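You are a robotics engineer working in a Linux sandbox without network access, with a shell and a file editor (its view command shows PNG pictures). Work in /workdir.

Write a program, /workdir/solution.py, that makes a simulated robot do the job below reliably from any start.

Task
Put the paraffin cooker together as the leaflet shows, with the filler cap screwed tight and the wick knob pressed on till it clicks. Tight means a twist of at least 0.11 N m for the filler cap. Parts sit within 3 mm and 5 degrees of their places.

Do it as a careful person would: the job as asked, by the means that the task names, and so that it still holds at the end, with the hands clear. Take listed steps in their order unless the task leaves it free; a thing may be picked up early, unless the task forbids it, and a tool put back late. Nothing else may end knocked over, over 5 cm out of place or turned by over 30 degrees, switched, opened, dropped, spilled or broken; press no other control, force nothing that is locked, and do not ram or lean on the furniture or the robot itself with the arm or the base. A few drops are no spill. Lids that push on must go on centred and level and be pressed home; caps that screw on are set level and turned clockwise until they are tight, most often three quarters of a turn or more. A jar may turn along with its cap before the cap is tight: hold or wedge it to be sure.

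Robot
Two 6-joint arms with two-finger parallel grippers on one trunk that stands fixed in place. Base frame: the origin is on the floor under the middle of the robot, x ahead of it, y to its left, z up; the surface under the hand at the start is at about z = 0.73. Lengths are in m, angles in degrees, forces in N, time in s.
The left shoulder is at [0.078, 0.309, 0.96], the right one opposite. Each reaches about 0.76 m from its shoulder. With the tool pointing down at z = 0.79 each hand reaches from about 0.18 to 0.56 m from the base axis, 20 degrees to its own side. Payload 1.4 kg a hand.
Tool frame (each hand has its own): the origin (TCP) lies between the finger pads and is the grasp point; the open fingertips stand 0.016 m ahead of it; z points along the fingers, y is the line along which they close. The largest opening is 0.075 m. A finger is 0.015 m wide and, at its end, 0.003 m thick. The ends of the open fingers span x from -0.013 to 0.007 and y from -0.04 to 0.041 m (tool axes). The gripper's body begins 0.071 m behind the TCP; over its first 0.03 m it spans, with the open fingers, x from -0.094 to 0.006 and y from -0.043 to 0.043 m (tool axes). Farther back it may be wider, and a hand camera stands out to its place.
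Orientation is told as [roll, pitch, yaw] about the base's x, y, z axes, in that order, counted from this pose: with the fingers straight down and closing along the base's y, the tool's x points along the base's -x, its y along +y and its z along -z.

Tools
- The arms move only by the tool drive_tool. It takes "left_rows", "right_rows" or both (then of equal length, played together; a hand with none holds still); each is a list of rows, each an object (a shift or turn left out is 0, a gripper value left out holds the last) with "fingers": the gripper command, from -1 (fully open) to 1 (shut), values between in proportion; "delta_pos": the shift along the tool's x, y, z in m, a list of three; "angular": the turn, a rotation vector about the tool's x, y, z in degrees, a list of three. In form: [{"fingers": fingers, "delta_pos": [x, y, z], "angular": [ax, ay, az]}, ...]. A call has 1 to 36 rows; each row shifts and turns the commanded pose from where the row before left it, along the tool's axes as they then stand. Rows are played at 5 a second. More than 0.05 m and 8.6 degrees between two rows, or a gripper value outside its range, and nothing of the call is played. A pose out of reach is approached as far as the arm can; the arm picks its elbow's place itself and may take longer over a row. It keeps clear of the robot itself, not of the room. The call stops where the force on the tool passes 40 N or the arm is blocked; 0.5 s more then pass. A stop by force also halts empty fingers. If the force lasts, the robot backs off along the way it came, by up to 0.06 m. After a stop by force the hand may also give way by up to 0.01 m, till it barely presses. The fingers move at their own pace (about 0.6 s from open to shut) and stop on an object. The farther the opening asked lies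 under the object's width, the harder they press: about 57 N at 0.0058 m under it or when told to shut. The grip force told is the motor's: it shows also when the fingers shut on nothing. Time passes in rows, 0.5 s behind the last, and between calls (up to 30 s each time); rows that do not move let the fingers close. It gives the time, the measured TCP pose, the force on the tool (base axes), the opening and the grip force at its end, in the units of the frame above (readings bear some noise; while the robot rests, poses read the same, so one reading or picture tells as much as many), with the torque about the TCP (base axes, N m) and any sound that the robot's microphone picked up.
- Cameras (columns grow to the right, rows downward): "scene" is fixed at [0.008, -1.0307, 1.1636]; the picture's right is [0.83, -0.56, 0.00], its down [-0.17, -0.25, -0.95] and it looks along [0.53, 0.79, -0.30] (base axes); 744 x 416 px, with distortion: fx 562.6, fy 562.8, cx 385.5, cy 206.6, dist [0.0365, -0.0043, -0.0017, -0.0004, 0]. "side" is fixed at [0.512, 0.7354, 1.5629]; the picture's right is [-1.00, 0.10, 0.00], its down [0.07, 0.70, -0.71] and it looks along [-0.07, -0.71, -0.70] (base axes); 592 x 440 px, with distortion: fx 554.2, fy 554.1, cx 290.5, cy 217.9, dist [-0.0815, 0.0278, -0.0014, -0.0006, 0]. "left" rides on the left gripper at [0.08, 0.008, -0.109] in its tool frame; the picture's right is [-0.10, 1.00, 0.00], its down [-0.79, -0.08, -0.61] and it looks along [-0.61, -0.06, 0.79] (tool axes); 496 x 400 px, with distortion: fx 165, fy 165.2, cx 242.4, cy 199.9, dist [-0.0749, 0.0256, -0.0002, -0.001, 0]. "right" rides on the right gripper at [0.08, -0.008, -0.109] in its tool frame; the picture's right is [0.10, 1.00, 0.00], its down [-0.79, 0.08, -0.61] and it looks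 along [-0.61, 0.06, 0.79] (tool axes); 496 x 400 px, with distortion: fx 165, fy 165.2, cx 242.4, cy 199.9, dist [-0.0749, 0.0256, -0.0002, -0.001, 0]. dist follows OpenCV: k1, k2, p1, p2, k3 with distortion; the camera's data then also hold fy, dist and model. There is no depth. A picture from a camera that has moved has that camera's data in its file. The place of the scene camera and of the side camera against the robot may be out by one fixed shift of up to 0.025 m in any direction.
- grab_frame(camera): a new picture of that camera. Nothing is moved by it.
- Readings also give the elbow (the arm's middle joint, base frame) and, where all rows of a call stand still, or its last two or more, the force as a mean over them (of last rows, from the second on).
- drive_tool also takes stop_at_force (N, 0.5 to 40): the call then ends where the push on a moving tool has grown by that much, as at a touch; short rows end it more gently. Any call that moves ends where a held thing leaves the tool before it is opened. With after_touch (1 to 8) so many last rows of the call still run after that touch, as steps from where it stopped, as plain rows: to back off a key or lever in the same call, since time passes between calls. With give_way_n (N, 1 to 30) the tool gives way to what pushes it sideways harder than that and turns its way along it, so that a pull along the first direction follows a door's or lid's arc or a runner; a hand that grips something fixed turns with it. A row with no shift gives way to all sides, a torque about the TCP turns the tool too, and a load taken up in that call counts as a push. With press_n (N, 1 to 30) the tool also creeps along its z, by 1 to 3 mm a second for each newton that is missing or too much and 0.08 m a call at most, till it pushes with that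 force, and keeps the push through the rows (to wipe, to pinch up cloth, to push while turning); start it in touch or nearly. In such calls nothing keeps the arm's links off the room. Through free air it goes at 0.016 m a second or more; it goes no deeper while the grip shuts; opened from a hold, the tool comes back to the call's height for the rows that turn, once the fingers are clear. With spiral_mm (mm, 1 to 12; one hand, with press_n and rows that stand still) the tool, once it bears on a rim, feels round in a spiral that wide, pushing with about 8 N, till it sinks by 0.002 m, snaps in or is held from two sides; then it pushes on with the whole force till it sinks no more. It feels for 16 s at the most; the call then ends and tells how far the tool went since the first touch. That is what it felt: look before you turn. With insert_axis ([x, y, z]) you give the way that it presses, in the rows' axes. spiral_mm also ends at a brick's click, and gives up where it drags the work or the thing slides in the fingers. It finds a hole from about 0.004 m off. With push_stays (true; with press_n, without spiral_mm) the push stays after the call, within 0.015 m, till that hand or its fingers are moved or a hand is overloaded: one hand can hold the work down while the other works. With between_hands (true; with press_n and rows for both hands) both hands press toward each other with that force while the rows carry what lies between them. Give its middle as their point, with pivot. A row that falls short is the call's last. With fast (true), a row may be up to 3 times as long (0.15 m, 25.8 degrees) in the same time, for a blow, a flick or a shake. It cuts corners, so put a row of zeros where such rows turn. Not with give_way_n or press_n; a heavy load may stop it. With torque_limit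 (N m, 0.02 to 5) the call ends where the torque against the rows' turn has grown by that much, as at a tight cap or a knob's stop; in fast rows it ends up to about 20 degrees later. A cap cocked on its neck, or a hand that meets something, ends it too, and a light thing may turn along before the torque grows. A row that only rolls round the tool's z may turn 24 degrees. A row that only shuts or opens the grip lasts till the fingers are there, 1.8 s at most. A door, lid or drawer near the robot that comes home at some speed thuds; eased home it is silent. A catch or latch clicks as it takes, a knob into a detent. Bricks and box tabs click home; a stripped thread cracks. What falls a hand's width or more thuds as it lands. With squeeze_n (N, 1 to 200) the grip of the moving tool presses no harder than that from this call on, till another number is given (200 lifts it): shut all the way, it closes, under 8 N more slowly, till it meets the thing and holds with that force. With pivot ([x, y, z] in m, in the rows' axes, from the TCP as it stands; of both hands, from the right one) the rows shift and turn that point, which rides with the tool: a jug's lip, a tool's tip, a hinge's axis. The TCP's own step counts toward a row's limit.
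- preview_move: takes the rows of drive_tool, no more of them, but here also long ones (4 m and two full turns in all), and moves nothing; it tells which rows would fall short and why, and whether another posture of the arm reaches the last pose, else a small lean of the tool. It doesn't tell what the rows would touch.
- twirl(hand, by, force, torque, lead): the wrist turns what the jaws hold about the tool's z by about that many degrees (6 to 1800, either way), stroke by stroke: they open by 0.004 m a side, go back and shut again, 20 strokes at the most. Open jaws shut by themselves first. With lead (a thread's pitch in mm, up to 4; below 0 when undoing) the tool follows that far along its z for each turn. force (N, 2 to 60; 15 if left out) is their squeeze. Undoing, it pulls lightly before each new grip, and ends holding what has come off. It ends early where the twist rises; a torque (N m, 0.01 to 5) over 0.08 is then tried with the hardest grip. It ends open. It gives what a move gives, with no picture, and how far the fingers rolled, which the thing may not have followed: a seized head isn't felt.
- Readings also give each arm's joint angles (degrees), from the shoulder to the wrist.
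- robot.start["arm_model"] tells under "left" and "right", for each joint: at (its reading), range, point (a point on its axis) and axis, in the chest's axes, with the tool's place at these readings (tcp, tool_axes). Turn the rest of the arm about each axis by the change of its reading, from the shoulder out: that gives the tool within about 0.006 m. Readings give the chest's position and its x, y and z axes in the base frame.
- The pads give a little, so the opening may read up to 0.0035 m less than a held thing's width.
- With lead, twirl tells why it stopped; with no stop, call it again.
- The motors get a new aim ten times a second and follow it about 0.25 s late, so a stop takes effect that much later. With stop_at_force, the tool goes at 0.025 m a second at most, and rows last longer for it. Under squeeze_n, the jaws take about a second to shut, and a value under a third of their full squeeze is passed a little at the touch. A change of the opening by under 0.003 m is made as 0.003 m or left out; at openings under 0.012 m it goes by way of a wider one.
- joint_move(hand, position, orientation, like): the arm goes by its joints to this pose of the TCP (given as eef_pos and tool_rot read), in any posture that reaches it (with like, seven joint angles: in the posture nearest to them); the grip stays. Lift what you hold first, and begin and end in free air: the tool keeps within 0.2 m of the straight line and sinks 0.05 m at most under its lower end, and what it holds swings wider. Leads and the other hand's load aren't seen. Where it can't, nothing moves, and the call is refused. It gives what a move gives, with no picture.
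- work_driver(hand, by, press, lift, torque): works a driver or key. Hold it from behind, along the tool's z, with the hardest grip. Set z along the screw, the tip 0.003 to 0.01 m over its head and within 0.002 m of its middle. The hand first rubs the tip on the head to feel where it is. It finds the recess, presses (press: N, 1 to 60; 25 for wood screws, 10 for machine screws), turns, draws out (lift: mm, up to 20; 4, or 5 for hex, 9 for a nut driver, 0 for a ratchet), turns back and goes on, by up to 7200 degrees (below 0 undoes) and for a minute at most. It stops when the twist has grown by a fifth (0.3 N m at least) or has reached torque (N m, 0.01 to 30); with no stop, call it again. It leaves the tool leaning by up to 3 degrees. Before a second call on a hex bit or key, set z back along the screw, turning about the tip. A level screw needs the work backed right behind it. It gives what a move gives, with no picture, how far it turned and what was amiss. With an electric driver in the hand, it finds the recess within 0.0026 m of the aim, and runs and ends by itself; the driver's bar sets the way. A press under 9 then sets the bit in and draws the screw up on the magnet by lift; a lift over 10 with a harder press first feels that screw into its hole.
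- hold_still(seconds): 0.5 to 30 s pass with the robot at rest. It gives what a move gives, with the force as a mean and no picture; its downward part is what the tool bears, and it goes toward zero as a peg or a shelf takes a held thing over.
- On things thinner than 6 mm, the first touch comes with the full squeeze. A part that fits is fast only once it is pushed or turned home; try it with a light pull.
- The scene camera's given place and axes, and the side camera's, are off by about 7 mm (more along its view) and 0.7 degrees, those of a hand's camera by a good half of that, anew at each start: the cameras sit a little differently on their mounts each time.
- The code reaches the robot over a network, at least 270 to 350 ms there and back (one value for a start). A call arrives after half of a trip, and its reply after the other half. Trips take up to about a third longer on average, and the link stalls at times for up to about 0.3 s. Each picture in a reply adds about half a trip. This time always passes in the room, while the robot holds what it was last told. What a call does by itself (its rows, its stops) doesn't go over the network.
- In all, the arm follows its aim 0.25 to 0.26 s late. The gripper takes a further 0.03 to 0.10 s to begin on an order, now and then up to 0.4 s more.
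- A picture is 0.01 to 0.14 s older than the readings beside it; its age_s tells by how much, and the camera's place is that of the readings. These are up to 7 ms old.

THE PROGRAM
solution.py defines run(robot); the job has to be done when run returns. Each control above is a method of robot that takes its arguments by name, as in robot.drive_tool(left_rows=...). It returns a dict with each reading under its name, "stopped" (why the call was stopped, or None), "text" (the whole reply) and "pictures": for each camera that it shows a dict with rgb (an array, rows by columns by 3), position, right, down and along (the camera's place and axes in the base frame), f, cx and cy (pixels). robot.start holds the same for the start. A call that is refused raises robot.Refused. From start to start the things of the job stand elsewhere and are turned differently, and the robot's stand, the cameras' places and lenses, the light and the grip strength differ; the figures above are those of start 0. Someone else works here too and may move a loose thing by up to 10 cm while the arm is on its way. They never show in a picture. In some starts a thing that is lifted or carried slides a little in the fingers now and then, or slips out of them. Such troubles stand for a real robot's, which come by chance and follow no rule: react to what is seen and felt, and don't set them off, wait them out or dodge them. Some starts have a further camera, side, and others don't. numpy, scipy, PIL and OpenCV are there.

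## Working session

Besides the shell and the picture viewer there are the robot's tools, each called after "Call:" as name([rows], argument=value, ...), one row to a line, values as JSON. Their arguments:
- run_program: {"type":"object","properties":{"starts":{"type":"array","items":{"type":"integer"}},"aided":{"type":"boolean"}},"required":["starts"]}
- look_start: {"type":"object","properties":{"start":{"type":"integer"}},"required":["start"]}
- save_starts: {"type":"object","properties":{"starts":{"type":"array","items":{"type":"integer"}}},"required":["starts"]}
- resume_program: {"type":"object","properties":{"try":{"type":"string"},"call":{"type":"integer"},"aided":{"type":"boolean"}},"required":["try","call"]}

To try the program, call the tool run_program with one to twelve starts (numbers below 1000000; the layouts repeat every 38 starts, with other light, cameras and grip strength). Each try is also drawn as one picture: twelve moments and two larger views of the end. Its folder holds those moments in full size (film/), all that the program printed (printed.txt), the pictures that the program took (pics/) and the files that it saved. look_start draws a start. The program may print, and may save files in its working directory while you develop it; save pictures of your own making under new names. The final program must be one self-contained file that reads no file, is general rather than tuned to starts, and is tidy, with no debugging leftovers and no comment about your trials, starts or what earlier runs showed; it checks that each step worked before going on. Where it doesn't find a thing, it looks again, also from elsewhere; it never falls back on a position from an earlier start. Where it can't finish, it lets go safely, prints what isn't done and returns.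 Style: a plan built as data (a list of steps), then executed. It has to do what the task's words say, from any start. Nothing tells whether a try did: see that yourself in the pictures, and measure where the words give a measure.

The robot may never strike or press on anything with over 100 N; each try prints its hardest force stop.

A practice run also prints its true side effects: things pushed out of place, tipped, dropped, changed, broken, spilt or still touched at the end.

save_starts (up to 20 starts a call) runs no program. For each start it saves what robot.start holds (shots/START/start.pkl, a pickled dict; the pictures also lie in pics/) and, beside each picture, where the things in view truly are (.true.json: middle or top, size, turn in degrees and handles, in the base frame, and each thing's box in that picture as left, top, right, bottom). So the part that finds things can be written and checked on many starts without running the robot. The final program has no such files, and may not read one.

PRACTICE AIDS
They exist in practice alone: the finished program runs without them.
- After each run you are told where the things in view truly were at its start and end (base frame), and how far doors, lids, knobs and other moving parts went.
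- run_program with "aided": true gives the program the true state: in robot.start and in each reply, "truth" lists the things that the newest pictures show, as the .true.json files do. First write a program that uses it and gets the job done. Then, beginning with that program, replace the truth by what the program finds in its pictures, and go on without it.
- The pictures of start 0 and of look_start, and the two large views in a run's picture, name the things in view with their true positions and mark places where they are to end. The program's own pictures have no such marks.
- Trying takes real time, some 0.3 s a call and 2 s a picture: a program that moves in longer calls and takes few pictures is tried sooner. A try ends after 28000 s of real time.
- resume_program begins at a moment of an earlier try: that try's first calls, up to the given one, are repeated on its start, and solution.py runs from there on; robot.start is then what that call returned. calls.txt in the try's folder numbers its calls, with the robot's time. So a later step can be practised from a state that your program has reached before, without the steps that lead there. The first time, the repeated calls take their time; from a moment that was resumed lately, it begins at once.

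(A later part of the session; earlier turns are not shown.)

```bash
cd /workdir && cat src/job.py
```

```text
# --------------------------------------------------------------------------- the job

class Step:
    """What to do with which part. `heights` are a seat's over, mouth and floor on the tank, in mm."""

    def __init__(self, action, name, kind=None, places=(), heights=(), guided=True):
        self.action, self.name, self.kind = action, name, kind
        self.places, self.heights, self.guided = places, heights, guided


MIDDLE = [(0, 0)]
PLAN = [
    Step('put in', 'filler strainer', STRAINER, [NECK], (79, 78.4, 56)),
    Step('put in', 'wick knob', KNOB, [SPINDLE], (86, 86, 72)),
    Step('click', 'wick knob'),
    Step('put in', 'filler cap', CAP, [NECK], (89, 88, 74.5)),
    Step('screw', 'filler cap'),
    Step('put in', 'wick carrier', CARRIER, MIDDLE, (83, 74, 50)),
    Step('put in', 'inner flame tube', INNER_TUBE, MIDDLE, (90, 88, 72)),
    Step('put in', 'outer flame tube', OUTER_TUBE, MIDDLE, (158, 74, 66)),
    Step('put in', 'burner jacket', JACKET, MIDDLE, (158, 75, 66)),
    Step('put in', 'flame spreader', SPREADER, MIDDLE, (161, 157, 147)),
    *(Step('put in', f'leg {number}', LEG, SOCKETS, IN_SOCKET) for number in (1, 2, 3, 4)),
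    Step('put in', 'cooker top', TOP, MIDDLE, (177, 175, 163)),
    Step('put in', 'pot stand', POT_STAND, MIDDLE, (194, 192, 178), guided=False),
]
ATTEMPTS = 8
OFF_CENTRE = 2.2 * MM
TIGHT, MOST_TURN, CAP_DOWN = 0.22, 1100 * DEG, 69 * MM
SOCKET_GRIP, CAP_GRIP = Grip(19, 59, gap=7), Grip(34, 81.5, gap=6)


class Job(Handling):
    def __init__(self, robot):
        super().__init__(robot, [Thing(step.name, step.kind) for step in PLAN if step.kind])
        self.clicked = False

    def carry_out(self, step):
        part = next(part for part in self.parts if part.name == step.name)
        action = {'put in': self.put_in, 'click': self.click, 'screw': self.screw}[step.action]
        for attempt in range(1, ATTEMPTS + 1):
            try:
                self.find_lost()
                return action(part, step)
            except Trouble as trouble:
                if attempt == ATTEMPTS:
                    raise
                print(f'{step.action} {step.name}: {trouble}; trying again')
                self.free_hands(part if isinstance(trouble, Moved) and not part.fell else None)

    def free_hands(self, keep=None):
        """Sets down what is held, but for `keep`, and takes the fingers off what they touch."""
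        for hand in self.hands:
            if hand.held is None:
                self.back_off(hand)
        for hand in self.hands:
            if hand.held in (None, keep):
                continue
            tries = 0
            for seat in self.free_seats(hand.held, hand.held.place, tilt_of(hand.way.rest) > 0):
                try:
                    self.set_down(hand, seat)
                except NoWay:
                    continue
                except Trouble:
                    tries += 1
                if hand.held is None or tries == 4:
                    break

    def back_off(self, hand):
        room = self.room(hand)
        if room.clearance(hand.balls(hand.joints, hand.load)) < 0.008:
            hand.slide(hand.reading)
            hand.jaws(min(hand.opening + 0.012, WIDEST))
            hand.glide(shifted(hand.tool, 0.03 * UP), step=0.006)

    # ----- the actions

    def put_in(self, part, step):
        if part.parent is self.tank:
            return
        seats = [Seat(self.tank, at, *step.heights, guides=step.guided) for at in step.places]
        seat = max((seat for seat in seats if not self.is_taken(seat, part)),
                   key=lambda seat: np.linalg.norm(seat.frame(0)[:3, 3] - self.hands[0].base))
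        if not isinstance(part.parent, Hand):
            self.fetch(part, seat)
        hand = part.parent
        self.set_down(hand, seat)
        self.clicked |= part.kind is KNOB and 'snap' in hand.heard
        low, high = self.heights_seen(hand, part, seat.floor, seat.mouth)
        if low < max(0.25, high - 0.15):
            part.pose = shifted(part.pose, (seat.mouth - seat.floor) * UP)
            self.tracker.reparent(part, None)
            if high < 0.45:
                part.lose()
            raise Trouble(f'the {part.name} is not seen in its place')
        if not step.guided and self.offset_seen(hand, part) > OFF_CENTRE:
            self.tracker.reparent(part, None)
            raise Trouble(f'the {part.name} is off centre')

    def offset_seen(self, hand, part):
        """How far a new picture shows a part off the middle of the cooker's top."""
        shot = self.shoot(hand)
        self.tracker.loosen(self.tank, spread_of(1, 0.5, 0.2, 0.5))
        self.tracker.loosen(part, spread_of(2.5, 0, 0, 1))
        self.follow(shot, self.top, 0.25)
        self.follow(shot, part)
        return np.linalg.norm((part.place - self.top.place)[:2])

    def heights_seen(self, hand, part, *heights):
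        """How well a new picture shows a part on the tank at each of these heights; it is left at the first."""
        shot, qualities = self.shoot(hand), []
        self.follow(shot, self.tank, slack=NUDGED)
        for height in heights[::-1]:
            part.pose = frame(np.r_[part.pose[:2, 3], height], part.pose[:3, :3])
            fit = self.tracker.measure(shot, part)
            qualities.append(fit.quality if fit.count >= 15 else 0.4)
        return qualities[::-1]

    def click(self, knob, _):
        """Presses the knob down with shut fingers till it is heard to click."""
        if self.clicked:
            return

        def pose(height, angles):
            return fingertips_on(knob.place + (knob.kind.height + height) * UP, *angles)

        options = []
        for hand in self.hands:
            room = self.room(hand, knob, parked=True)
            options += [(hand.strain(room, rising(pose(0, angles), 0.02), hand.bare(0)) + 2 * angles[1] ** 2
                         + 0.5 * (self.room(hand).clearance(hand.balls(hand.joints, hand.load)) > 0.03), hand, angles)
                        for angles in itertools.product(YAWS, LEANS)]
        cost, hand, angles = min(options, key=lambda option: option[0])
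        if not np.isfinite(cost):
            raise Trouble('no hand reaches the knob')
        self.park(self.other(hand))
        self.go(hand, pose(0.015, angles))
        self.look(hand, self.tank)
        hand.jaws(0.0)
        hand.heard = ''
        hand.glide(pose(0.005, angles))
        hand.touch_down(pose(-0.006, angles))
        hand.press(range(8, 41, 4), lambda: 'snap' in hand.heard)
        self.clicked = 'snap' in hand.heard
        hand.glide(shifted(hand.tool, 0.015 * UP), step=0.005)
        self.tracker.loosen(self.tank, spread_of(0.7, 0, 0, 0.5))
        if not self.clicked:
            raise Trouble('the knob did not click')

    def on_tank(self, grip, at, yaw, lean):
        return grip.tool(apply(self.tank.world, np.r_[at, 0] * MM), yaw, lean)

    def screw_plan(self, cap):
        """A hand, socket, heading and lean that hold the tank, and the other hand's lean and stroke."""
        yaws, best = np.arange(-180, 180, 10) * DEG, (np.inf,)
        for holder in self.hands:
            turner, room = self.other(holder), self.room(holder, parked=True)
            holds = []
            for at in sorted(SOCKETS, key=lambda at: np.linalg.norm(np.subtract(at, NECK)))[2:]:
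                for lean in LEANS[4::2]:
                    holds.append(min((holder.strain(room, rising(self.on_tank(SOCKET_GRIP, at, yaw, lean), 0.03),
                                                    holder.bare(SOCKET_GRIP.opening), 3), at, yaw, lean) for yaw in YAWS))
            for strain, *hold in (hold for hold in holds if np.isfinite(hold[0])):
                room = self.room(turner, cap)
                room.other = holder.balls(holder.posture(self.on_tank(SOCKET_GRIP, *hold))[0], holder.bare(0.019))
                for lean in LEANS[:6]:
                    free = [np.isfinite(turner.strain(room, rising(self.on_tank(CAP_GRIP, NECK, yaw, lean), 0.025),
                                                      turner.bare(CAP_GRIP.opening), 3)) for yaw in yaws]
                    runs = [list(run) for good, run in itertools.groupby(range(len(yaws)), free.__getitem__) if good]
                    stroke = yaws[max(runs, key=len, default=[0])]
                    if len(stroke) > 3:
                        cost = 0.3 * strain + 20 / min(len(stroke) - 1, 14) + lean
                        cut = max(len(stroke) - 13, 0) // 2
                        best = min(best, (cost, holder, hold, lean, stroke[cut:len(stroke) - cut][::-1]),
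                                   key=lambda plan: plan[0])
        if not np.isfinite(best[0]):
            raise Trouble('the hands cannot hold the tank and turn the cap at once')
        return best[1:]

    def screw(self, cap, _):
        """One hand holds the tank by a socket while the other turns the cap, stroke by stroke."""
        holder, hold, lean, stroke = self.screw_plan(cap)
        turner, first, length = self.other(holder), stroke[0], stroke[0] - stroke[-1]

        def pose(turn):
            return self.on_tank(CAP_GRIP, NECK, first - turn, lean)

        def progress():
            return length / 2 + wrap(first - length / 2 - heading(turner.tool))

        self.park(turner)
        self.close_round(holder, SOCKET_GRIP, lambda: self.on_tank(SOCKET_GRIP, *hold))
        self.tracker.loosen(self.tank, spread_of(1, 0, 0, 1))
        self.close_round(turner, CAP_GRIP, lambda: pose(0))
        for strokes_left in range(int(MOST_TURN / length), -1, -1):
            tight = self.twist_cap(turner, pose, progress, length)
            turner.slide(turner.reading)
            turner.jaws(CAP_GRIP.opening)
            self.tracker.loosen(self.tank, spread_of(0.7, 0, 0, 0.5))
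            if tight or not strokes_left:
                break
            turner.play([turner.reading_for(pose(turn)) for turn in np.linspace(progress(), 0, int(length / DEG / 7) + 1)])
            turner.rest()
            self.look(turner, self.tank)
            turner.glide(pose(0))
            turner.jaws(0.0)
        turner.glide(shifted(turner.tool, 0.025 * UP), step=0.006)
        holder.slide(holder.reading)
        holder.jaws(SOCKET_GRIP.opening)
        holder.glide(shifted(holder.tool, 0.03 * UP), step=0.006)
        self.tracker.loosen(self.tank, spread_of(1.5, 0, 0, 1))
        if not tight:
            raise Trouble('the cap does not get tight')
        low, high = self.heights_seen(turner, cap, CAP_DOWN, CAP_DOWN + 0.006)
        if low < high - 0.1:
            raise Trouble('the cap is not seen to be down on its neck')

    def close_round(self, hand, grip, pose):
        """Grips something on the tank."""
        hand.jaws(grip.opening)
        self.go(hand, shifted(pose(), 0.025 * UP))
        self.look(hand, self.tank)
        hand.glide(shifted(pose(), 0.025 * UP))
        if not hand.lower(pose()):
            raise Trouble(f'the {hand.name} fingers met something on the tank')
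        hand.jaws(0.0)
        if not grip.holds(hand.opening):
            raise Trouble(f'the {hand.name} fingers missed their hold on the tank')

    @staticmethod
    def twist_cap(hand, pose, progress, length):
        """Turns the gripped cap through one stroke; tells whether it got tight.

        Where the twist ends the turn early, the hand goes on in small steps and reads the twist after each.
        """
        def turn_to(turns, **options):
            return hand.play([hand.reading_for(shifted(pose(turn), -(0.0015 + 0.0005 * turn) * UP)) for turn in turns],
                             **options)

        turn = 0
        while turn < length - 5 * DEG:
            if turn_to([*np.arange(turn + 5 * DEG, length, 5 * DEG), length], torque_limit=0.7 * TIGHT):
                break
            turn = progress()
            for _ in range(6):
                turn = min(turn + 4 * DEG, length)
                turn_to([turn] * 2)
                if hand.moment[2] > TIGHT:
                    return True
        return hand.moment[2] > TIGHT


def run(robot):
    job, left = Job(robot), list(PLAN)
    try:
        job.take_stock()
        while left:
            job.carry_out(left[0])
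            left.pop(0)
    except (Trouble, robot.Refused) as trouble:
        print(f'Stopped: {trouble}. Not done: ' + ', '.join(f'{step.action} {step.name}' for step in left))
    try:
        job.free_hands()
        for hand in job.hands:
            job.park(hand)
    except (Trouble, robot.Refused) as trouble:
        print(f'The hands could not be taken clear: {trouble}.')
```

```bash
cd /workdir && cat src/work.py
```

```text
# --------------------------------------------------------------------------- handling parts

LEANS = np.array([0, 10, 20, 28, 35, 42, 48, 54, 62, 70]) * DEG
BACK_LEANS = np.array([-10, -20, -28]) * DEG
TIPPING_LEANS = np.arange(-84, 87, 5) * DEG
ROLLS = np.outer([15, 30, 60, 90], [-1, 1]).ravel() * DEG
YAWS = np.arange(24) * 15 * DEG
HOVER, SHORT_OF = 0.012, 0.006
NEAR_EDGE = 0.28
# Where a part is tried round its seat: mm along and across the hand's heading. Pressed on a rim,
# a part slides away from the wrist, so it is rather aimed short.
PROBES = [(-1, 0), (-2.5, 0), (0.3, 0), (-1, -1), (-1, 1), (-4, 0), (1.5, 0), (-2.5, -1.5), (-2.5, 1.5)]


class Seat:
    """A place for a part on the thing `base`, or on the table; in mm.

    The part's foot clears everything at `over`, meets the seat's rim at `mouth` and ends at `floor`.
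    It may have any of the headings `turns`. A seat `guides` the part to its middle, or leaves it play.
    """

    def __init__(self, base, at, over=0, mouth=0, floor=0, turns=YAWS, guides=True):
        self.base, self.at, self.turns = base, np.array([*at, 0]) * MM, turns
        self.guides = guides and base is not None
        self.over, self.mouth, self.floor = over * MM, mouth * MM, floor * MM
        self.rise = self.over + HOVER - self.floor

    def frame(self, height):
        return (on_table(0, 0) if self.base is None else self.base.world) @ frame(self.at + height * UP)

    def height(self, hand):
        """How high the foot of the part in a hand is."""
        return apply(inverse(self.frame(0)), hand.foot[:3, 3])[2]

    def offset(self, hand):
        """How far the foot of the part in a hand is off the middle."""
        return (hand.foot[:3, 3] - self.frame(0)[:3, 3]) * [1, 1, 0]

    def has(self, hand):
        """Whether the part in a hand is in."""
        return (self.height(hand) < max(self.floor + 0.0035, self.mouth - 0.01)
                and (self.base is None or np.linalg.norm(self.offset(hand)) < 0.009))


class Way:
    """Which hand takes an upright part, and how. It is let go in the frame `landing` and stays in `rest`."""

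    landing = rest = np.eye(4)

    def __init__(self, hand, grip, lean, yaw, cost=0.0):
        self.hand, self.grip, self.lean, self.yaw, self.cost = hand, grip, lean, yaw, cost

    def tool(self, part):
        return self.grip.tool(part.place, self.yaw + (heading(part.world) if part.kind.keyed else 0), self.lean)

    def clearing(self, kind, T):
        """The shift that takes the open fingers off a part that has the frame T."""
        return (kind.height - self.grip.tip + HOVER) * UP


class Tipping(Way):
    """How a hand takes a fallen part that has the frame T, to set it down with the frame `landing`.

    `taking` is the tool's frame for that; the hold is made shallower where the fingertips would meet the table.
    """

    def __init__(self, hand, grip, lean, T, taking, landing, rest):
        super().__init__(hand, grip, lean, 0)
        self.landing, self.rest, self.held = landing, rest, inverse(taking) @ T
        for part in (T, on_table(0, 0) @ landing):
            tool = part @ inverse(self.held)
            low = apply(tool, FINGERTIP)[:, 2].min() - abs(tool[2, 1]) * (grip.opening / 2 + 0.003)
            self.held = inverse(shifted(tool, max(TABLE + 0.0025 - low, 0) * UP)) @ part

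    def tool(self, part):
        return part.world @ inverse(self.held)

    def clearing(self, kind, T):
        if self.grip.offset.any():
            return T[:3, 2] * np.sign(self.grip.tip - kind.middle[2]) * 0.035
        return (apply(T, kind.balls[:, :3])[:, 2].max() - apply(T @ inverse(self.held), FINGERTIP)[:, 2].min() + HOVER) * UP


def fingertips_on(point, yaw, lean):
    """The tool's frame that sets the shut fingers' lowest edge on a point."""
    R = attitude(yaw, lean)
    corners = FINGERTIP @ R.T
    over = corners[:, 2] - corners[:, 2].min()
    lowest = np.average(corners - over[:, None] * UP, 0, np.exp(-over / 0.003))
    return frame(point - lowest, R)


def raking(kind, foot, toward, R, held):
    """The tool's frame, with axes R, that puts the end of a held leg against the back of a part."""
    axis, rim = R @ held[:3, 2], 2 * kind.bulk[0, 5]
    touch = foot - (kind.radius + LEG.radius) * toward + rim * UP
    return frame(touch - axis * (rim - 0.006) / axis[2] - R @ held[:3, 3], R)


class Handling(Scene):
    """Taking parts and setting them down."""

    def __init__(self, robot, parts):
        super().__init__(robot, parts)
        self.setbacks = collections.Counter()

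    # ----- choosing

    def ways(self, part, seat, start=None):
        """The ways of taking a part, from `start` if that is given, to a seat; the easiest first."""
        kind, found = part.kind, []
        for hand in self.hands:
            room = self.room(hand, part, parked=True)
            for grip in kind.grips:
                yaws, load = YAWS[::6] if grip.square else YAWS, hand.bare(grip.opening)
                for lean in LEANS if seat.base else (*BACK_LEANS, *LEANS):
                    def strains(T, rise):
                        turn = heading(T) if kind.keyed else 0
                        return np.array([hand.strain(room, rising(grip.tool(T[:3, 3], turn + yaw, lean), rise), load)
                                         for yaw in yaws])

                    total = strains(part.world if start is None else start, kind.height - grip.tip + HOVER)
                    if np.isfinite(total).any():
                        setting = strains(seat.frame(seat.floor), seat.rise)
                        total += np.resize(setting.reshape(-1, len(yaws) // 4 if kind.keyed else 1).min(0), len(yaws))
                        cost = total.min() + 1.5 * (lean - 0.15) ** 2 + (0, 1.5, np.inf)[self.setbacks[part, hand, lean]]
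                        found.append(Way(hand, grip, lean, yaws[total.argmin()], cost))
        return sorted((way for way in found if np.isfinite(way.cost)), key=lambda way: way.cost)

    def free_seats(self, part, near, lying=False):
        """Where a part can stand for a while; open places near a point come first."""
        if part.kind is LEG and not lying:
            seats = [Seat(self.rack, at, *IN_RACK) for at in RACK_HOLES]
            seats += [Seat(self.tank, at, *IN_SOCKET) for at in SOCKETS]
            return sorted((seat for seat in seats if not self.is_taken(seat, part)),
                          key=lambda seat: (seat.base is self.tank, np.linalg.norm(seat.frame(0)[:3, 3] - near)))
        room, places = Room(self.placed(part)), []
        for x, y in np.mgrid[WORKTOP[0]:WORKTOP[1]:0.03, WORKTOP[2]:WORKTOP[3]:0.03].reshape(2, -1).T:
            gap = self.room_round(room, part, (x, y, TABLE)) if (self.table @ (x, y, 1)).max() < 0 else 0
            if gap > 0.025:
                places.append((np.hypot(x - near[0], y - near[1]) - 1.5 * min(gap, 0.08), x, y))
        return [Seat(None, (x / MM, y / MM)) for _, x, y in sorted(places)]

    def is_taken(self, seat, but=None):
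        return any(leg is not but and leg.parent is seat.base and np.linalg.norm((leg.pose[:3, 3] - seat.at)[:2]) < 0.01
                   for leg in self.legs)

    @staticmethod
    def room_round(room, part, foot):
        """How far a part standing here keeps from everything else."""
        outline = np.array(ring(part.kind.radius, 0.012, 0, 16) + ring(0.6 * part.kind.radius, 0.012, 0))
        return room.clearance(outline + np.r_[foot, 0], table=False)

    # ----- taking

    def take(self, part, way):
        hand, grip = way.hand, way.grip
        self.setbacks[part, hand, way.lean] += 1
        self.park(self.other(hand))
        hand.jaws(grip.opening)
        self.go(hand, shifted(way.tool(part), way.clearing(part.kind, part.world)))
        self.look(hand, part)
        hand.glide(shifted(way.tool(part), way.clearing(part.kind, part.world)))
        if not hand.lower(way.tool(part)):
            raise Trouble(f'the fingers met something on the way down to the {part.name}')
        self.look(hand, part)
        hand.glide(way.tool(part))
        hand.jaws(0.0)
        if not grip.holds(hand.opening):
            hand.jaws(grip.opening)
            self.tracker.loosen(part, NUDGED)
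            if sum(self.setbacks.values()) > 1:
                self.doubt(part)
            raise Trouble(f'the fingers missed the {part.name}')
        lift = HOVER + 0.025 * (not part.lies and part.place[2] > TABLE + 0.004)
        self.tracker.reparent(part, hand)
        hand.held, hand.way, part.fell = part, way, part.lies
        self.setbacks.clear()
        self.doubted.clear()
        self.centre_in_hand(hand, spread_of(0.4, 0.3, 0.7, 0.7))
        hand.glide(shifted(hand.tool, lift * UP), step=0.005)

    def centre_in_hand(self, hand, spread):
        """The held part may have shifted, but the fingers keep it in their middle."""
        part = hand.held
        back = inverse(part.pose)
        pinch, across = apply(back, PINCH), back[:3, 1]
        self.tracker.loosen(part, spread, pinch)
        self.tracker.loosen_along(part, across * 0.002)
        axis = pinch[2] * UP
        row = np.zeros(len(self.tracker.cov))
        row[part.slots] = np.r_[across, np.cross(axis, across)]
        self.tracker.constrain(row, -apply(part.pose, axis)[1] - hand.way.grip.offset[1], 0.0005)

    # ----- setting down

    def aim_at(self, hand, seat):
        """A function that gives the tool's frame for each height of the held part over a seat."""
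        def aim(turn):
            return lambda height: turned(seat.frame(height), turn) @ hand.way.landing @ inverse(hand.held.pose)

        room, load = self.room(hand, parked=True), hand.bare(hand.way.grip.release)
        aims = [aim(turn) for turn in seat.turns[::6 if hand.held.kind.keyed and seat.base else 1]]
        strains = [hand.strain(room, rising(aim(seat.floor), seat.rise), load, 0) for aim in aims]
        if not np.isfinite(min(strains)):
            raise NoWay(f'the {hand.name} hand cannot bring the {hand.held.name} there')
        return aims[np.argmin(strains)]

    def set_down(self, hand, seat):
        part, base, aim = hand.held, [seat.base] if seat.base else [], self.aim_at(hand, seat)
        self.park(self.other(hand))
        self.go(hand, aim(seat.over + HOVER))
        self.tracker.loosen(part, spread_of(0.3, 0.3, 0.4, 0.2))
        self.look(hand, *base, part)
        if part.kind is TOP and base:
            self.hover(hand, seat)
            self.find_sockets(hand)
        aim = self.hover(hand, seat)
        hand.heard = ''
        for off in PROBES if seat.guides else [(0, 0)] * 3:
            hand.lower(aim(seat.mouth + 0.005))
            self.look(hand, *base)
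            self.feed(hand, seat, aim, rot_z(heading(hand.tool)) @ np.r_[off, 0] * MM)
            if seat.has(hand):
                return self.let_go(hand, seat)
            if base:
                self.caught_on_rim(hand, seat)
            hand.glide(shifted(hand.tool, max(seat.mouth + 0.016 - seat.height(hand), 0.004) * UP), step=0.005)
            self.look(hand, *base, part)
        hand.glide(aim(seat.over + HOVER), step=0.005)
        raise Trouble(f'the {part.name} does not go into its place')

    def hover(self, hand, seat):
        """Holds the part level over its seat; gives the aim for it."""
        aim = self.aim_at(hand, seat)
        if span(hand.tool, aim(seat.over + HOVER))[1] > 10 * DEG:
            self.go(hand, aim(seat.over + HOVER))
        hand.glide(aim(seat.over + HOVER))
        return aim

    @staticmethod
    def feed(hand, seat, aim, off):
        """Lowers the part into its seat, taking out on the way what the joints' friction adds sideways."""
        trim = off
        for height in seat.mouth + np.array([4, 3, 2, 1]) * MM if seat.base else ():
            hand.slide(hand.reading_for(shifted(aim(height), trim)), 0.002)
            trim = trim + np.clip(0.7 * (off - seat.offset(hand)), -0.0008, 0.0008)
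        if not seat.guides:
            hand.touch_down(shifted(aim(seat.floor - 0.005 * (seat.base is None)), trim))
            return
        give = min(0.0035 / hand.tool[2, 2] ** 2, 0.007)
        if hand.touch_down(shifted(aim(seat.mouth - 0.0035 - give), trim), give):
            trim = trim + np.clip(seat.offset(hand) - off, -0.003, 0.003)
            hand.touch_down(shifted(aim(seat.floor - 0.005), trim), 0.007)

    def caught_on_rim(self, hand, seat):
        """A part that meets its seat's rim too soon is lower, and so farther from the camera, than was thought."""
        part, gap = hand.held, seat.mouth - seat.height(hand)
        self.centre_in_hand(hand, spread_of(0.5, 0.5, 1, 0.5))
        self.tracker.loosen_along(part, unit(apply(inverse(part.pose), hand.eye[:3, 3])) * 0.003)
        if -0.005 < gap < -0.001:
            self.tracker.constrain((self.tracker.sensitivity(part) - self.tracker.sensitivity(seat.base))[2], gap, 0.0005)
        self.tracker.loosen(seat.base, spread_of(0.5, 0, 0, 0.3))

    def let_go(self, hand, seat):
        part, way, foot = hand.held, hand.way, hand.foot
        clearing = way.clearing(part.kind, part.world) + 0.003 * UP
        if seat.base is not None:
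            self.tracker.loosen(seat.base, spread_of(0.7, 0, 0, 0.5))
        hand.slide(hand.reading)
        hand.jaws(way.grip.release)
        hand.held = None
        if seat.base is None:
            self.tracker.put(part, None, on_table(*foot[:2, 3], heading(foot)) @ way.rest, ON_TABLE)
        else:
            turn = heading(inverse(seat.base.world) @ foot)
            self.tracker.put(part, seat.base, frame(seat.at + seat.floor * UP, rot_z(turn)), spread_of(0.5, 0.7, 0.5, 1))
        hand.glide(shifted(hand.tool, clearing), step=0.006)

    def find_sockets(self, hand):
        """The other hand looks under the held top to see how its sockets stand."""
        part, other = hand.held, self.other(hand)
        other.jaws(WIDEST)
        room, views = self.room(other), []
        for far, bearing, aside, lean in itertools.product((0.21, 0.25, 0.3), YAWS, (-0.6, 0, 0.6), (62, 72)):
            R = attitude(bearing + aside, lean * DEG)
            T = frame(part.place - far * rot_z(bearing)[:, 0] + 0.008 * UP - R @ other.eye[:3, 3], R)
            cost = other.strain(room, [T], other.load, 8) + 8 * far + 0.5 * abs(aside) + span(other.tool, T)[0]
            views += [(cost, T)] if np.isfinite(cost) else []
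        looks = 0
        for _, T in sorted(views, key=lambda view: view[0]):
            try:
                self.go(other, T)
            except NoWay:
                continue
            shot, looks = self.look(other, self.tank), looks + 1
            if self.find_heading(part, TOP_SOCKETS, [shot], 90) > 0.2:
                part.kind = TOP_ASIDE
                good = self.follow(shot, part).good
                part.kind = TOP
                if good:
                    return self.park(other)
            if looks == 4:
                break
        raise Trouble("the top's sockets are not to be seen")

    # ----- fallen parts

    def tippings(self, part, T, rest, rolls=(0,)):
        """The ways of taking a fallen part with the frame T so as to leave it tilted by `rest`; the easiest first.

        The fingers close across its axis: on a level line, or on one rolled about the axis.
        """
        kind, falls, tilt, found = part.kind, part.kind.falls, tilt_of(T), []
        tipped = rest < tilt - 30 * DEG
        bearings = YAWS[::2] if np.sin(tilt) < 0.2 else [np.arctan2(T[1, 2], T[0, 2])]
        frames = [frame(T[:3, 3], rot_z(bearing) @ rot_y(tilt)) for bearing in bearings]
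        if falls.reversible:
            frames.append(kind.reversed(frames[0]))
        rooms = {hand: self.room(hand, part, parked=True, extra=[(T, kind)]) for hand in self.hands}
        for grip, sense, lean, spare, roll in itertools.product(
                falls.grips, (1, -1), TIPPING_LEANS, {0, falls.spare * tipped * (rest < 2)}, rolls):
            last_lean = lean + sense * (tilt - rest - spare)
            if max(abs(lean) * np.cos(roll), abs(last_lean) * tipped * (0.7 if kind is LEG else 1)) > 57 * DEG:
                continue
            R = rot_y(-tilt) @ attitude(np.pi * (sense < 0), lean)
            hold = frame(grip.tip * UP + R @ (grip.offset - PINCH), R)
            for lying, (hand, room) in itertools.product(frames, rooms.items()):
                rolled = turned(lying, roll)
                landing = kind.resting(rest + spare) @ inverse(rolled if tipped else lying) @ T
                way = Tipping(hand, grip, lean, T, rolled @ hold, landing, kind.resting(rest))
                tool = T @ inverse(way.held)
                if not roll or span(tool, rolled @ hold)[0] < 0.007:
                    way.cost = (hand.strain(room, [tool, shifted(tool, way.clearing(kind, T))], hand.bare(grip.opening), 1)
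                                + (lean - 0.1) ** 2 + (last_lean - 0.1) ** 2 + 0.4 * bool(spare) + abs(roll)
                                + 0.2 * falls.grips.index(grip)
                                + 1.5 * self.setbacks[part, hand, lean])
                    found.append(way)
        return sorted((way for way in found if np.isfinite(way.cost)), key=lambda way: way.cost)

    def tipping_plan(self, part, rest, rolls, goal):
        """A way to take a fallen part and a seat to leave it on, tilted by `rest`; or None."""
        seats, plans = self.free_seats(part, part.place * [0, 0.8, 1] + [0.45, 0, 0], rest > 0), []
        if part.kind is LEG and not rest:
            seats = [seat for seat in seats if seat.base is self.rack] + [goal] * (goal is not None)
        else:
            seats = seats[:60:3]
        for way in self.tippings(part, part.world, rest, rolls)[:40]:
            hand, setting = way.hand, way.landing @ inverse(way.held)
            room, bare = self.room(hand, part, parked=True), hand.bare(way.grip.release)
            for seat, turn in itertools.product(seats, YAWS[::2]):
                foot = turned(seat.frame(seat.floor), turn)
                load = bare if seat.base else hand.laden(way.grip.release, part.kind, way.held)
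                cost = way.cost + hand.strain(room, rising(foot @ setting, seat.rise), load, 3) + (seat is not goal)
                plans += [(cost, way, seat, turn, foot @ way.rest)] if np.isfinite(cost) else []
            if len({plan[1] for plan in plans}) == 4:
                break
        tried = set()
        for _, way, seat, turn, T in sorted(plans, key=lambda plan: plan[0]):
            if not rest:
                return way, seat
            if (seat, turn) not in tried and len(tried) < 120:
                tried.add((seat, turn))
                if any(after.cost < 5 for less in part.kind.falls.lesser(rest) for after in self.tippings(part, T, less)):
                    return way, Seat(None, seat.at[:2] / MM, turns=[turn])
        return None

    def righting_move(self, part, goal=None):
        """A way and a seat that turn a fallen part toward upright, or else lay it where there is room for that."""
        tilt = min(part.kind.falls.tilts, key=lambda tilt: abs(tilt - tilt_of(part.world)))
        plans = []
        for rolls, rest in itertools.product(([0], ROLLS), (*part.kind.falls.lesser(tilt), tilt)):
            plans += filter(None, [self.tipping_plan(part, rest, rolls, goal)])
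            if plans and plans[-1][0].cost < 5:
                break
        return min(plans, key=lambda plan: plan[0].cost, default=None)

    # ----- going by stages

    def fetch(self, part, seat):
        """Takes a part so that it can be brought to its seat; first it is freed, stood up or moved nearer if need be."""
        for _ in range(7):
            move = self.righting_move(part, seat) if part.lies else self.upright_move(part, seat)
            if move is None:
                self.dislodge(part, seat)
            else:
                way, stage = move
                self.take(part, way)
                if stage is seat:
                    return
                self.set_down(way.hand, stage)
            if part.fell and part.parent is None and not self.inspect(part):
                raise Moved(f'the {part.name} did not stay where it was left')
        raise Trouble(f'no hand can bring the {part.name} to its place')

    def upright_move(self, part, seat):
        """A way to take a part to its seat, or else to a place from which that can be done; or None."""
        for way in self.ways(part, seat)[:1]:
            return way, seat
        middle = (part.place + seat.frame(0)[:3, 3]) / 2
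        for stage in self.free_seats(part, middle * [0.8, 1, 1])[:12]:
            first = self.ways(part, stage)
            if first and self.ways(part, seat, stage.frame(stage.floor)):
                return first[0], stage
        return None

    def dislodge(self, part, seat):
        """Moves a part that no hand can take where it is."""
        plan = None if part.lies else self.rake_plan(part, seat)
        if plan is not None:
            return self.rake(part, *plan)
        plan = self.shove_plan(part, seat)
        if plan is None:
            self.doubt(part)
            raise Trouble(f'the {part.name} is out of reach')
        self.shove(part, *plan)

    def shifts(self, part, seat, bearings):
        """Straight, free moves that bring a part to where a hand could take it; the best first."""
        things, T, found = Room(self.placed(part)), part.world, []
        balls = np.c_[apply(T, part.kind.balls[:, :3]), part.kind.balls[:, 3]]
        least = min(things.clearance(balls, table=False) - 0.002, 0.008)
        for bearing in bearings:
            for far in np.arange(0.02, 0.17, 0.02):
                shift = far * rot_z(bearing)[:, 0]
                if things.clearance(balls + np.r_[shift, 0], table=False) < least or part.place[0] + shift[0] < NEAR_EDGE:
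                    break
                goal = shifted(T, shift)
                ways = self.tippings(part, goal, tilt_of(T)) if part.lies else self.ways(part, seat, goal)
                if ways:
                    found.append((ways[0].cost + 20 * far, shift))
                    if ways[0].cost < (2.5 if part.lies else 4.5):
                        break
        return [shift for _, shift in sorted(found, key=lambda entry: entry[0])]

    def shove_plan(self, part, seat):
        """A shift for a part, a hand to push it and the tool's frame for that, just short of the part; or None.

        A lying part is pushed along its axis if that can be done, since it would roll on otherwise.
        """
        T = part.world
        itself, point = Room([(T, part.kind)]), np.r_[apply(T, part.kind.middle)[:2], TABLE + 0.005]
        for turns in (YAWS[::12], YAWS[::2]) if part.lies else (YAWS[::2],):
            for shift in self.shifts(part, seat, heading(T) + turns):
                plans = []
                for hand in self.hands:
                    room, load = self.room(hand, part, parked=True), hand.bare(0)
                    for yaw, lean in itertools.product(np.arctan2(shift[1], shift[0]) + YAWS[::3], LEANS[::2]):
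                        for back in np.arange(0.01, 0.1, 0.003):
                            start = shifted(fingertips_on(point, yaw, lean), -back * unit(shift))
                            if itself.clearance(np.c_[apply(start, load[:, :3]), load[:, 3]], table=False) > SHORT_OF:
                                break
                        poses = [shifted(start, by) for by in (2 * part.kind.size * UP, 0, shift / 2, 1.2 * shift)]
                        plans.append((hand.strain(room, poses, load, 2) + 200 * back + lean, shift, hand, start))
                cost, *plan = min(plans, key=lambda plan: plan[0])
                if np.isfinite(cost):
                    return plan
        return None

    def shove(self, part, shift, hand, start):
        """Pushes a part over the table with shut fingers."""
        start, height = inverse(part.world) @ start, 2 * part.kind.size * UP
        self.park(self.other(hand))
        hand.jaws(0.0)
        self.go(hand, shifted(part.world @ start, height))
        self.look(hand)
        if not hand.lower(part.world @ start):
            raise Trouble(f'the fingers met something beside the {part.name}')
        hand.slide(hand.reading_for(shifted(part.world @ start, shift + SHORT_OF * unit(shift))), 0.004)
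        self.tracker.put(part, None, shifted(part.world, shift), ON_TABLE)
        part.fell = True
        hand.glide(shifted(part.world @ start, height), step=0.006)

    def rake_plan(self, part, seat):
        """A goal for the part, a leg with its hole and the way to take it, and the hand's attitude for raking; or None."""
        holes = {leg: Seat(self.rack, leg.pose[:2, 3] / MM, *IN_RACK) for leg in self.legs if leg.parent is self.rack}
        takes = [(leg, way) for leg in holes for way in self.ways(leg, holes[leg]) if way.lean > 25 * DEG]
        for shift in self.shifts(part, seat, np.arange(105, 256, 15) * DEG)[:10]:
            goal, plans = part.place + shift, []
            for leg, way in takes:
                hand, held = way.hand, inverse(way.grip.tool(np.zeros(3), 0, way.lean))
                room, load = self.room(hand, part, leg, parked=True), hand.laden(way.grip.width, LEG, held)
                outward = np.arctan2(*(part.place - hand.base)[1::-1])
                for aside, slant in itertools.product(np.arange(-40, 41, 10) * DEG, np.array([10, 20, 30]) * DEG):
                    R = attitude(outward + aside, way.lean + slant)
                    poses = [raking(part.kind, foot, unit(goal - part.place), R, held) for foot in
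                             np.linspace(part.place - 0.012 * unit(goal - part.place), goal, 4)]
                    cost = hand.strain(room, [*poses, *rising(poses[0], part.kind.height + HOVER)], load, 3)
                    if np.isfinite(cost) and hand.sees(poses[0], part.place):
                        plans.append((cost + way.cost + 2 * slant, goal, leg, holes[leg], way, R))
            if plans:
                return min(plans, key=lambda plan: plan[0])[1:]
        return None

    def rake(self, part, goal, leg, hole, way, R):
        """Draws a part within reach, stroke by stroke, with a leg that then goes back into the rack."""
        hand, height = way.hand, (part.kind.height + HOVER) * UP

        def behind(gap):
            toward = unit(goal - part.place)
            return raking(part.kind, part.place - gap * toward, toward, R, leg.pose)

        self.take(leg, way)
        self.go(hand, shifted(behind(0.012), height))
        self.look(hand, leg)
        if not hand.lower(behind(0.012)):
            raise Trouble(f'the leg met something on the way down to the {part.name}')
        for _ in range(8):
            self.look(hand, part, leg)
            left = goal - part.place
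            stroke = min(np.linalg.norm(left), 0.03)
            if stroke < 0.012:
                break
            hand.glide(behind(0.005), step=0.005)
            hand.slide(hand.reading_for(behind(-stroke)), 0.004)
            hand.slide(hand.reading_for(behind(0.005 - stroke)), 0.004)
            self.tracker.put(part, None, shifted(part.world, stroke * unit(left)), ON_TABLE)
        hand.glide(shifted(hand.tool, height), step=0.006)
        self.set_down(hand, hole)
```

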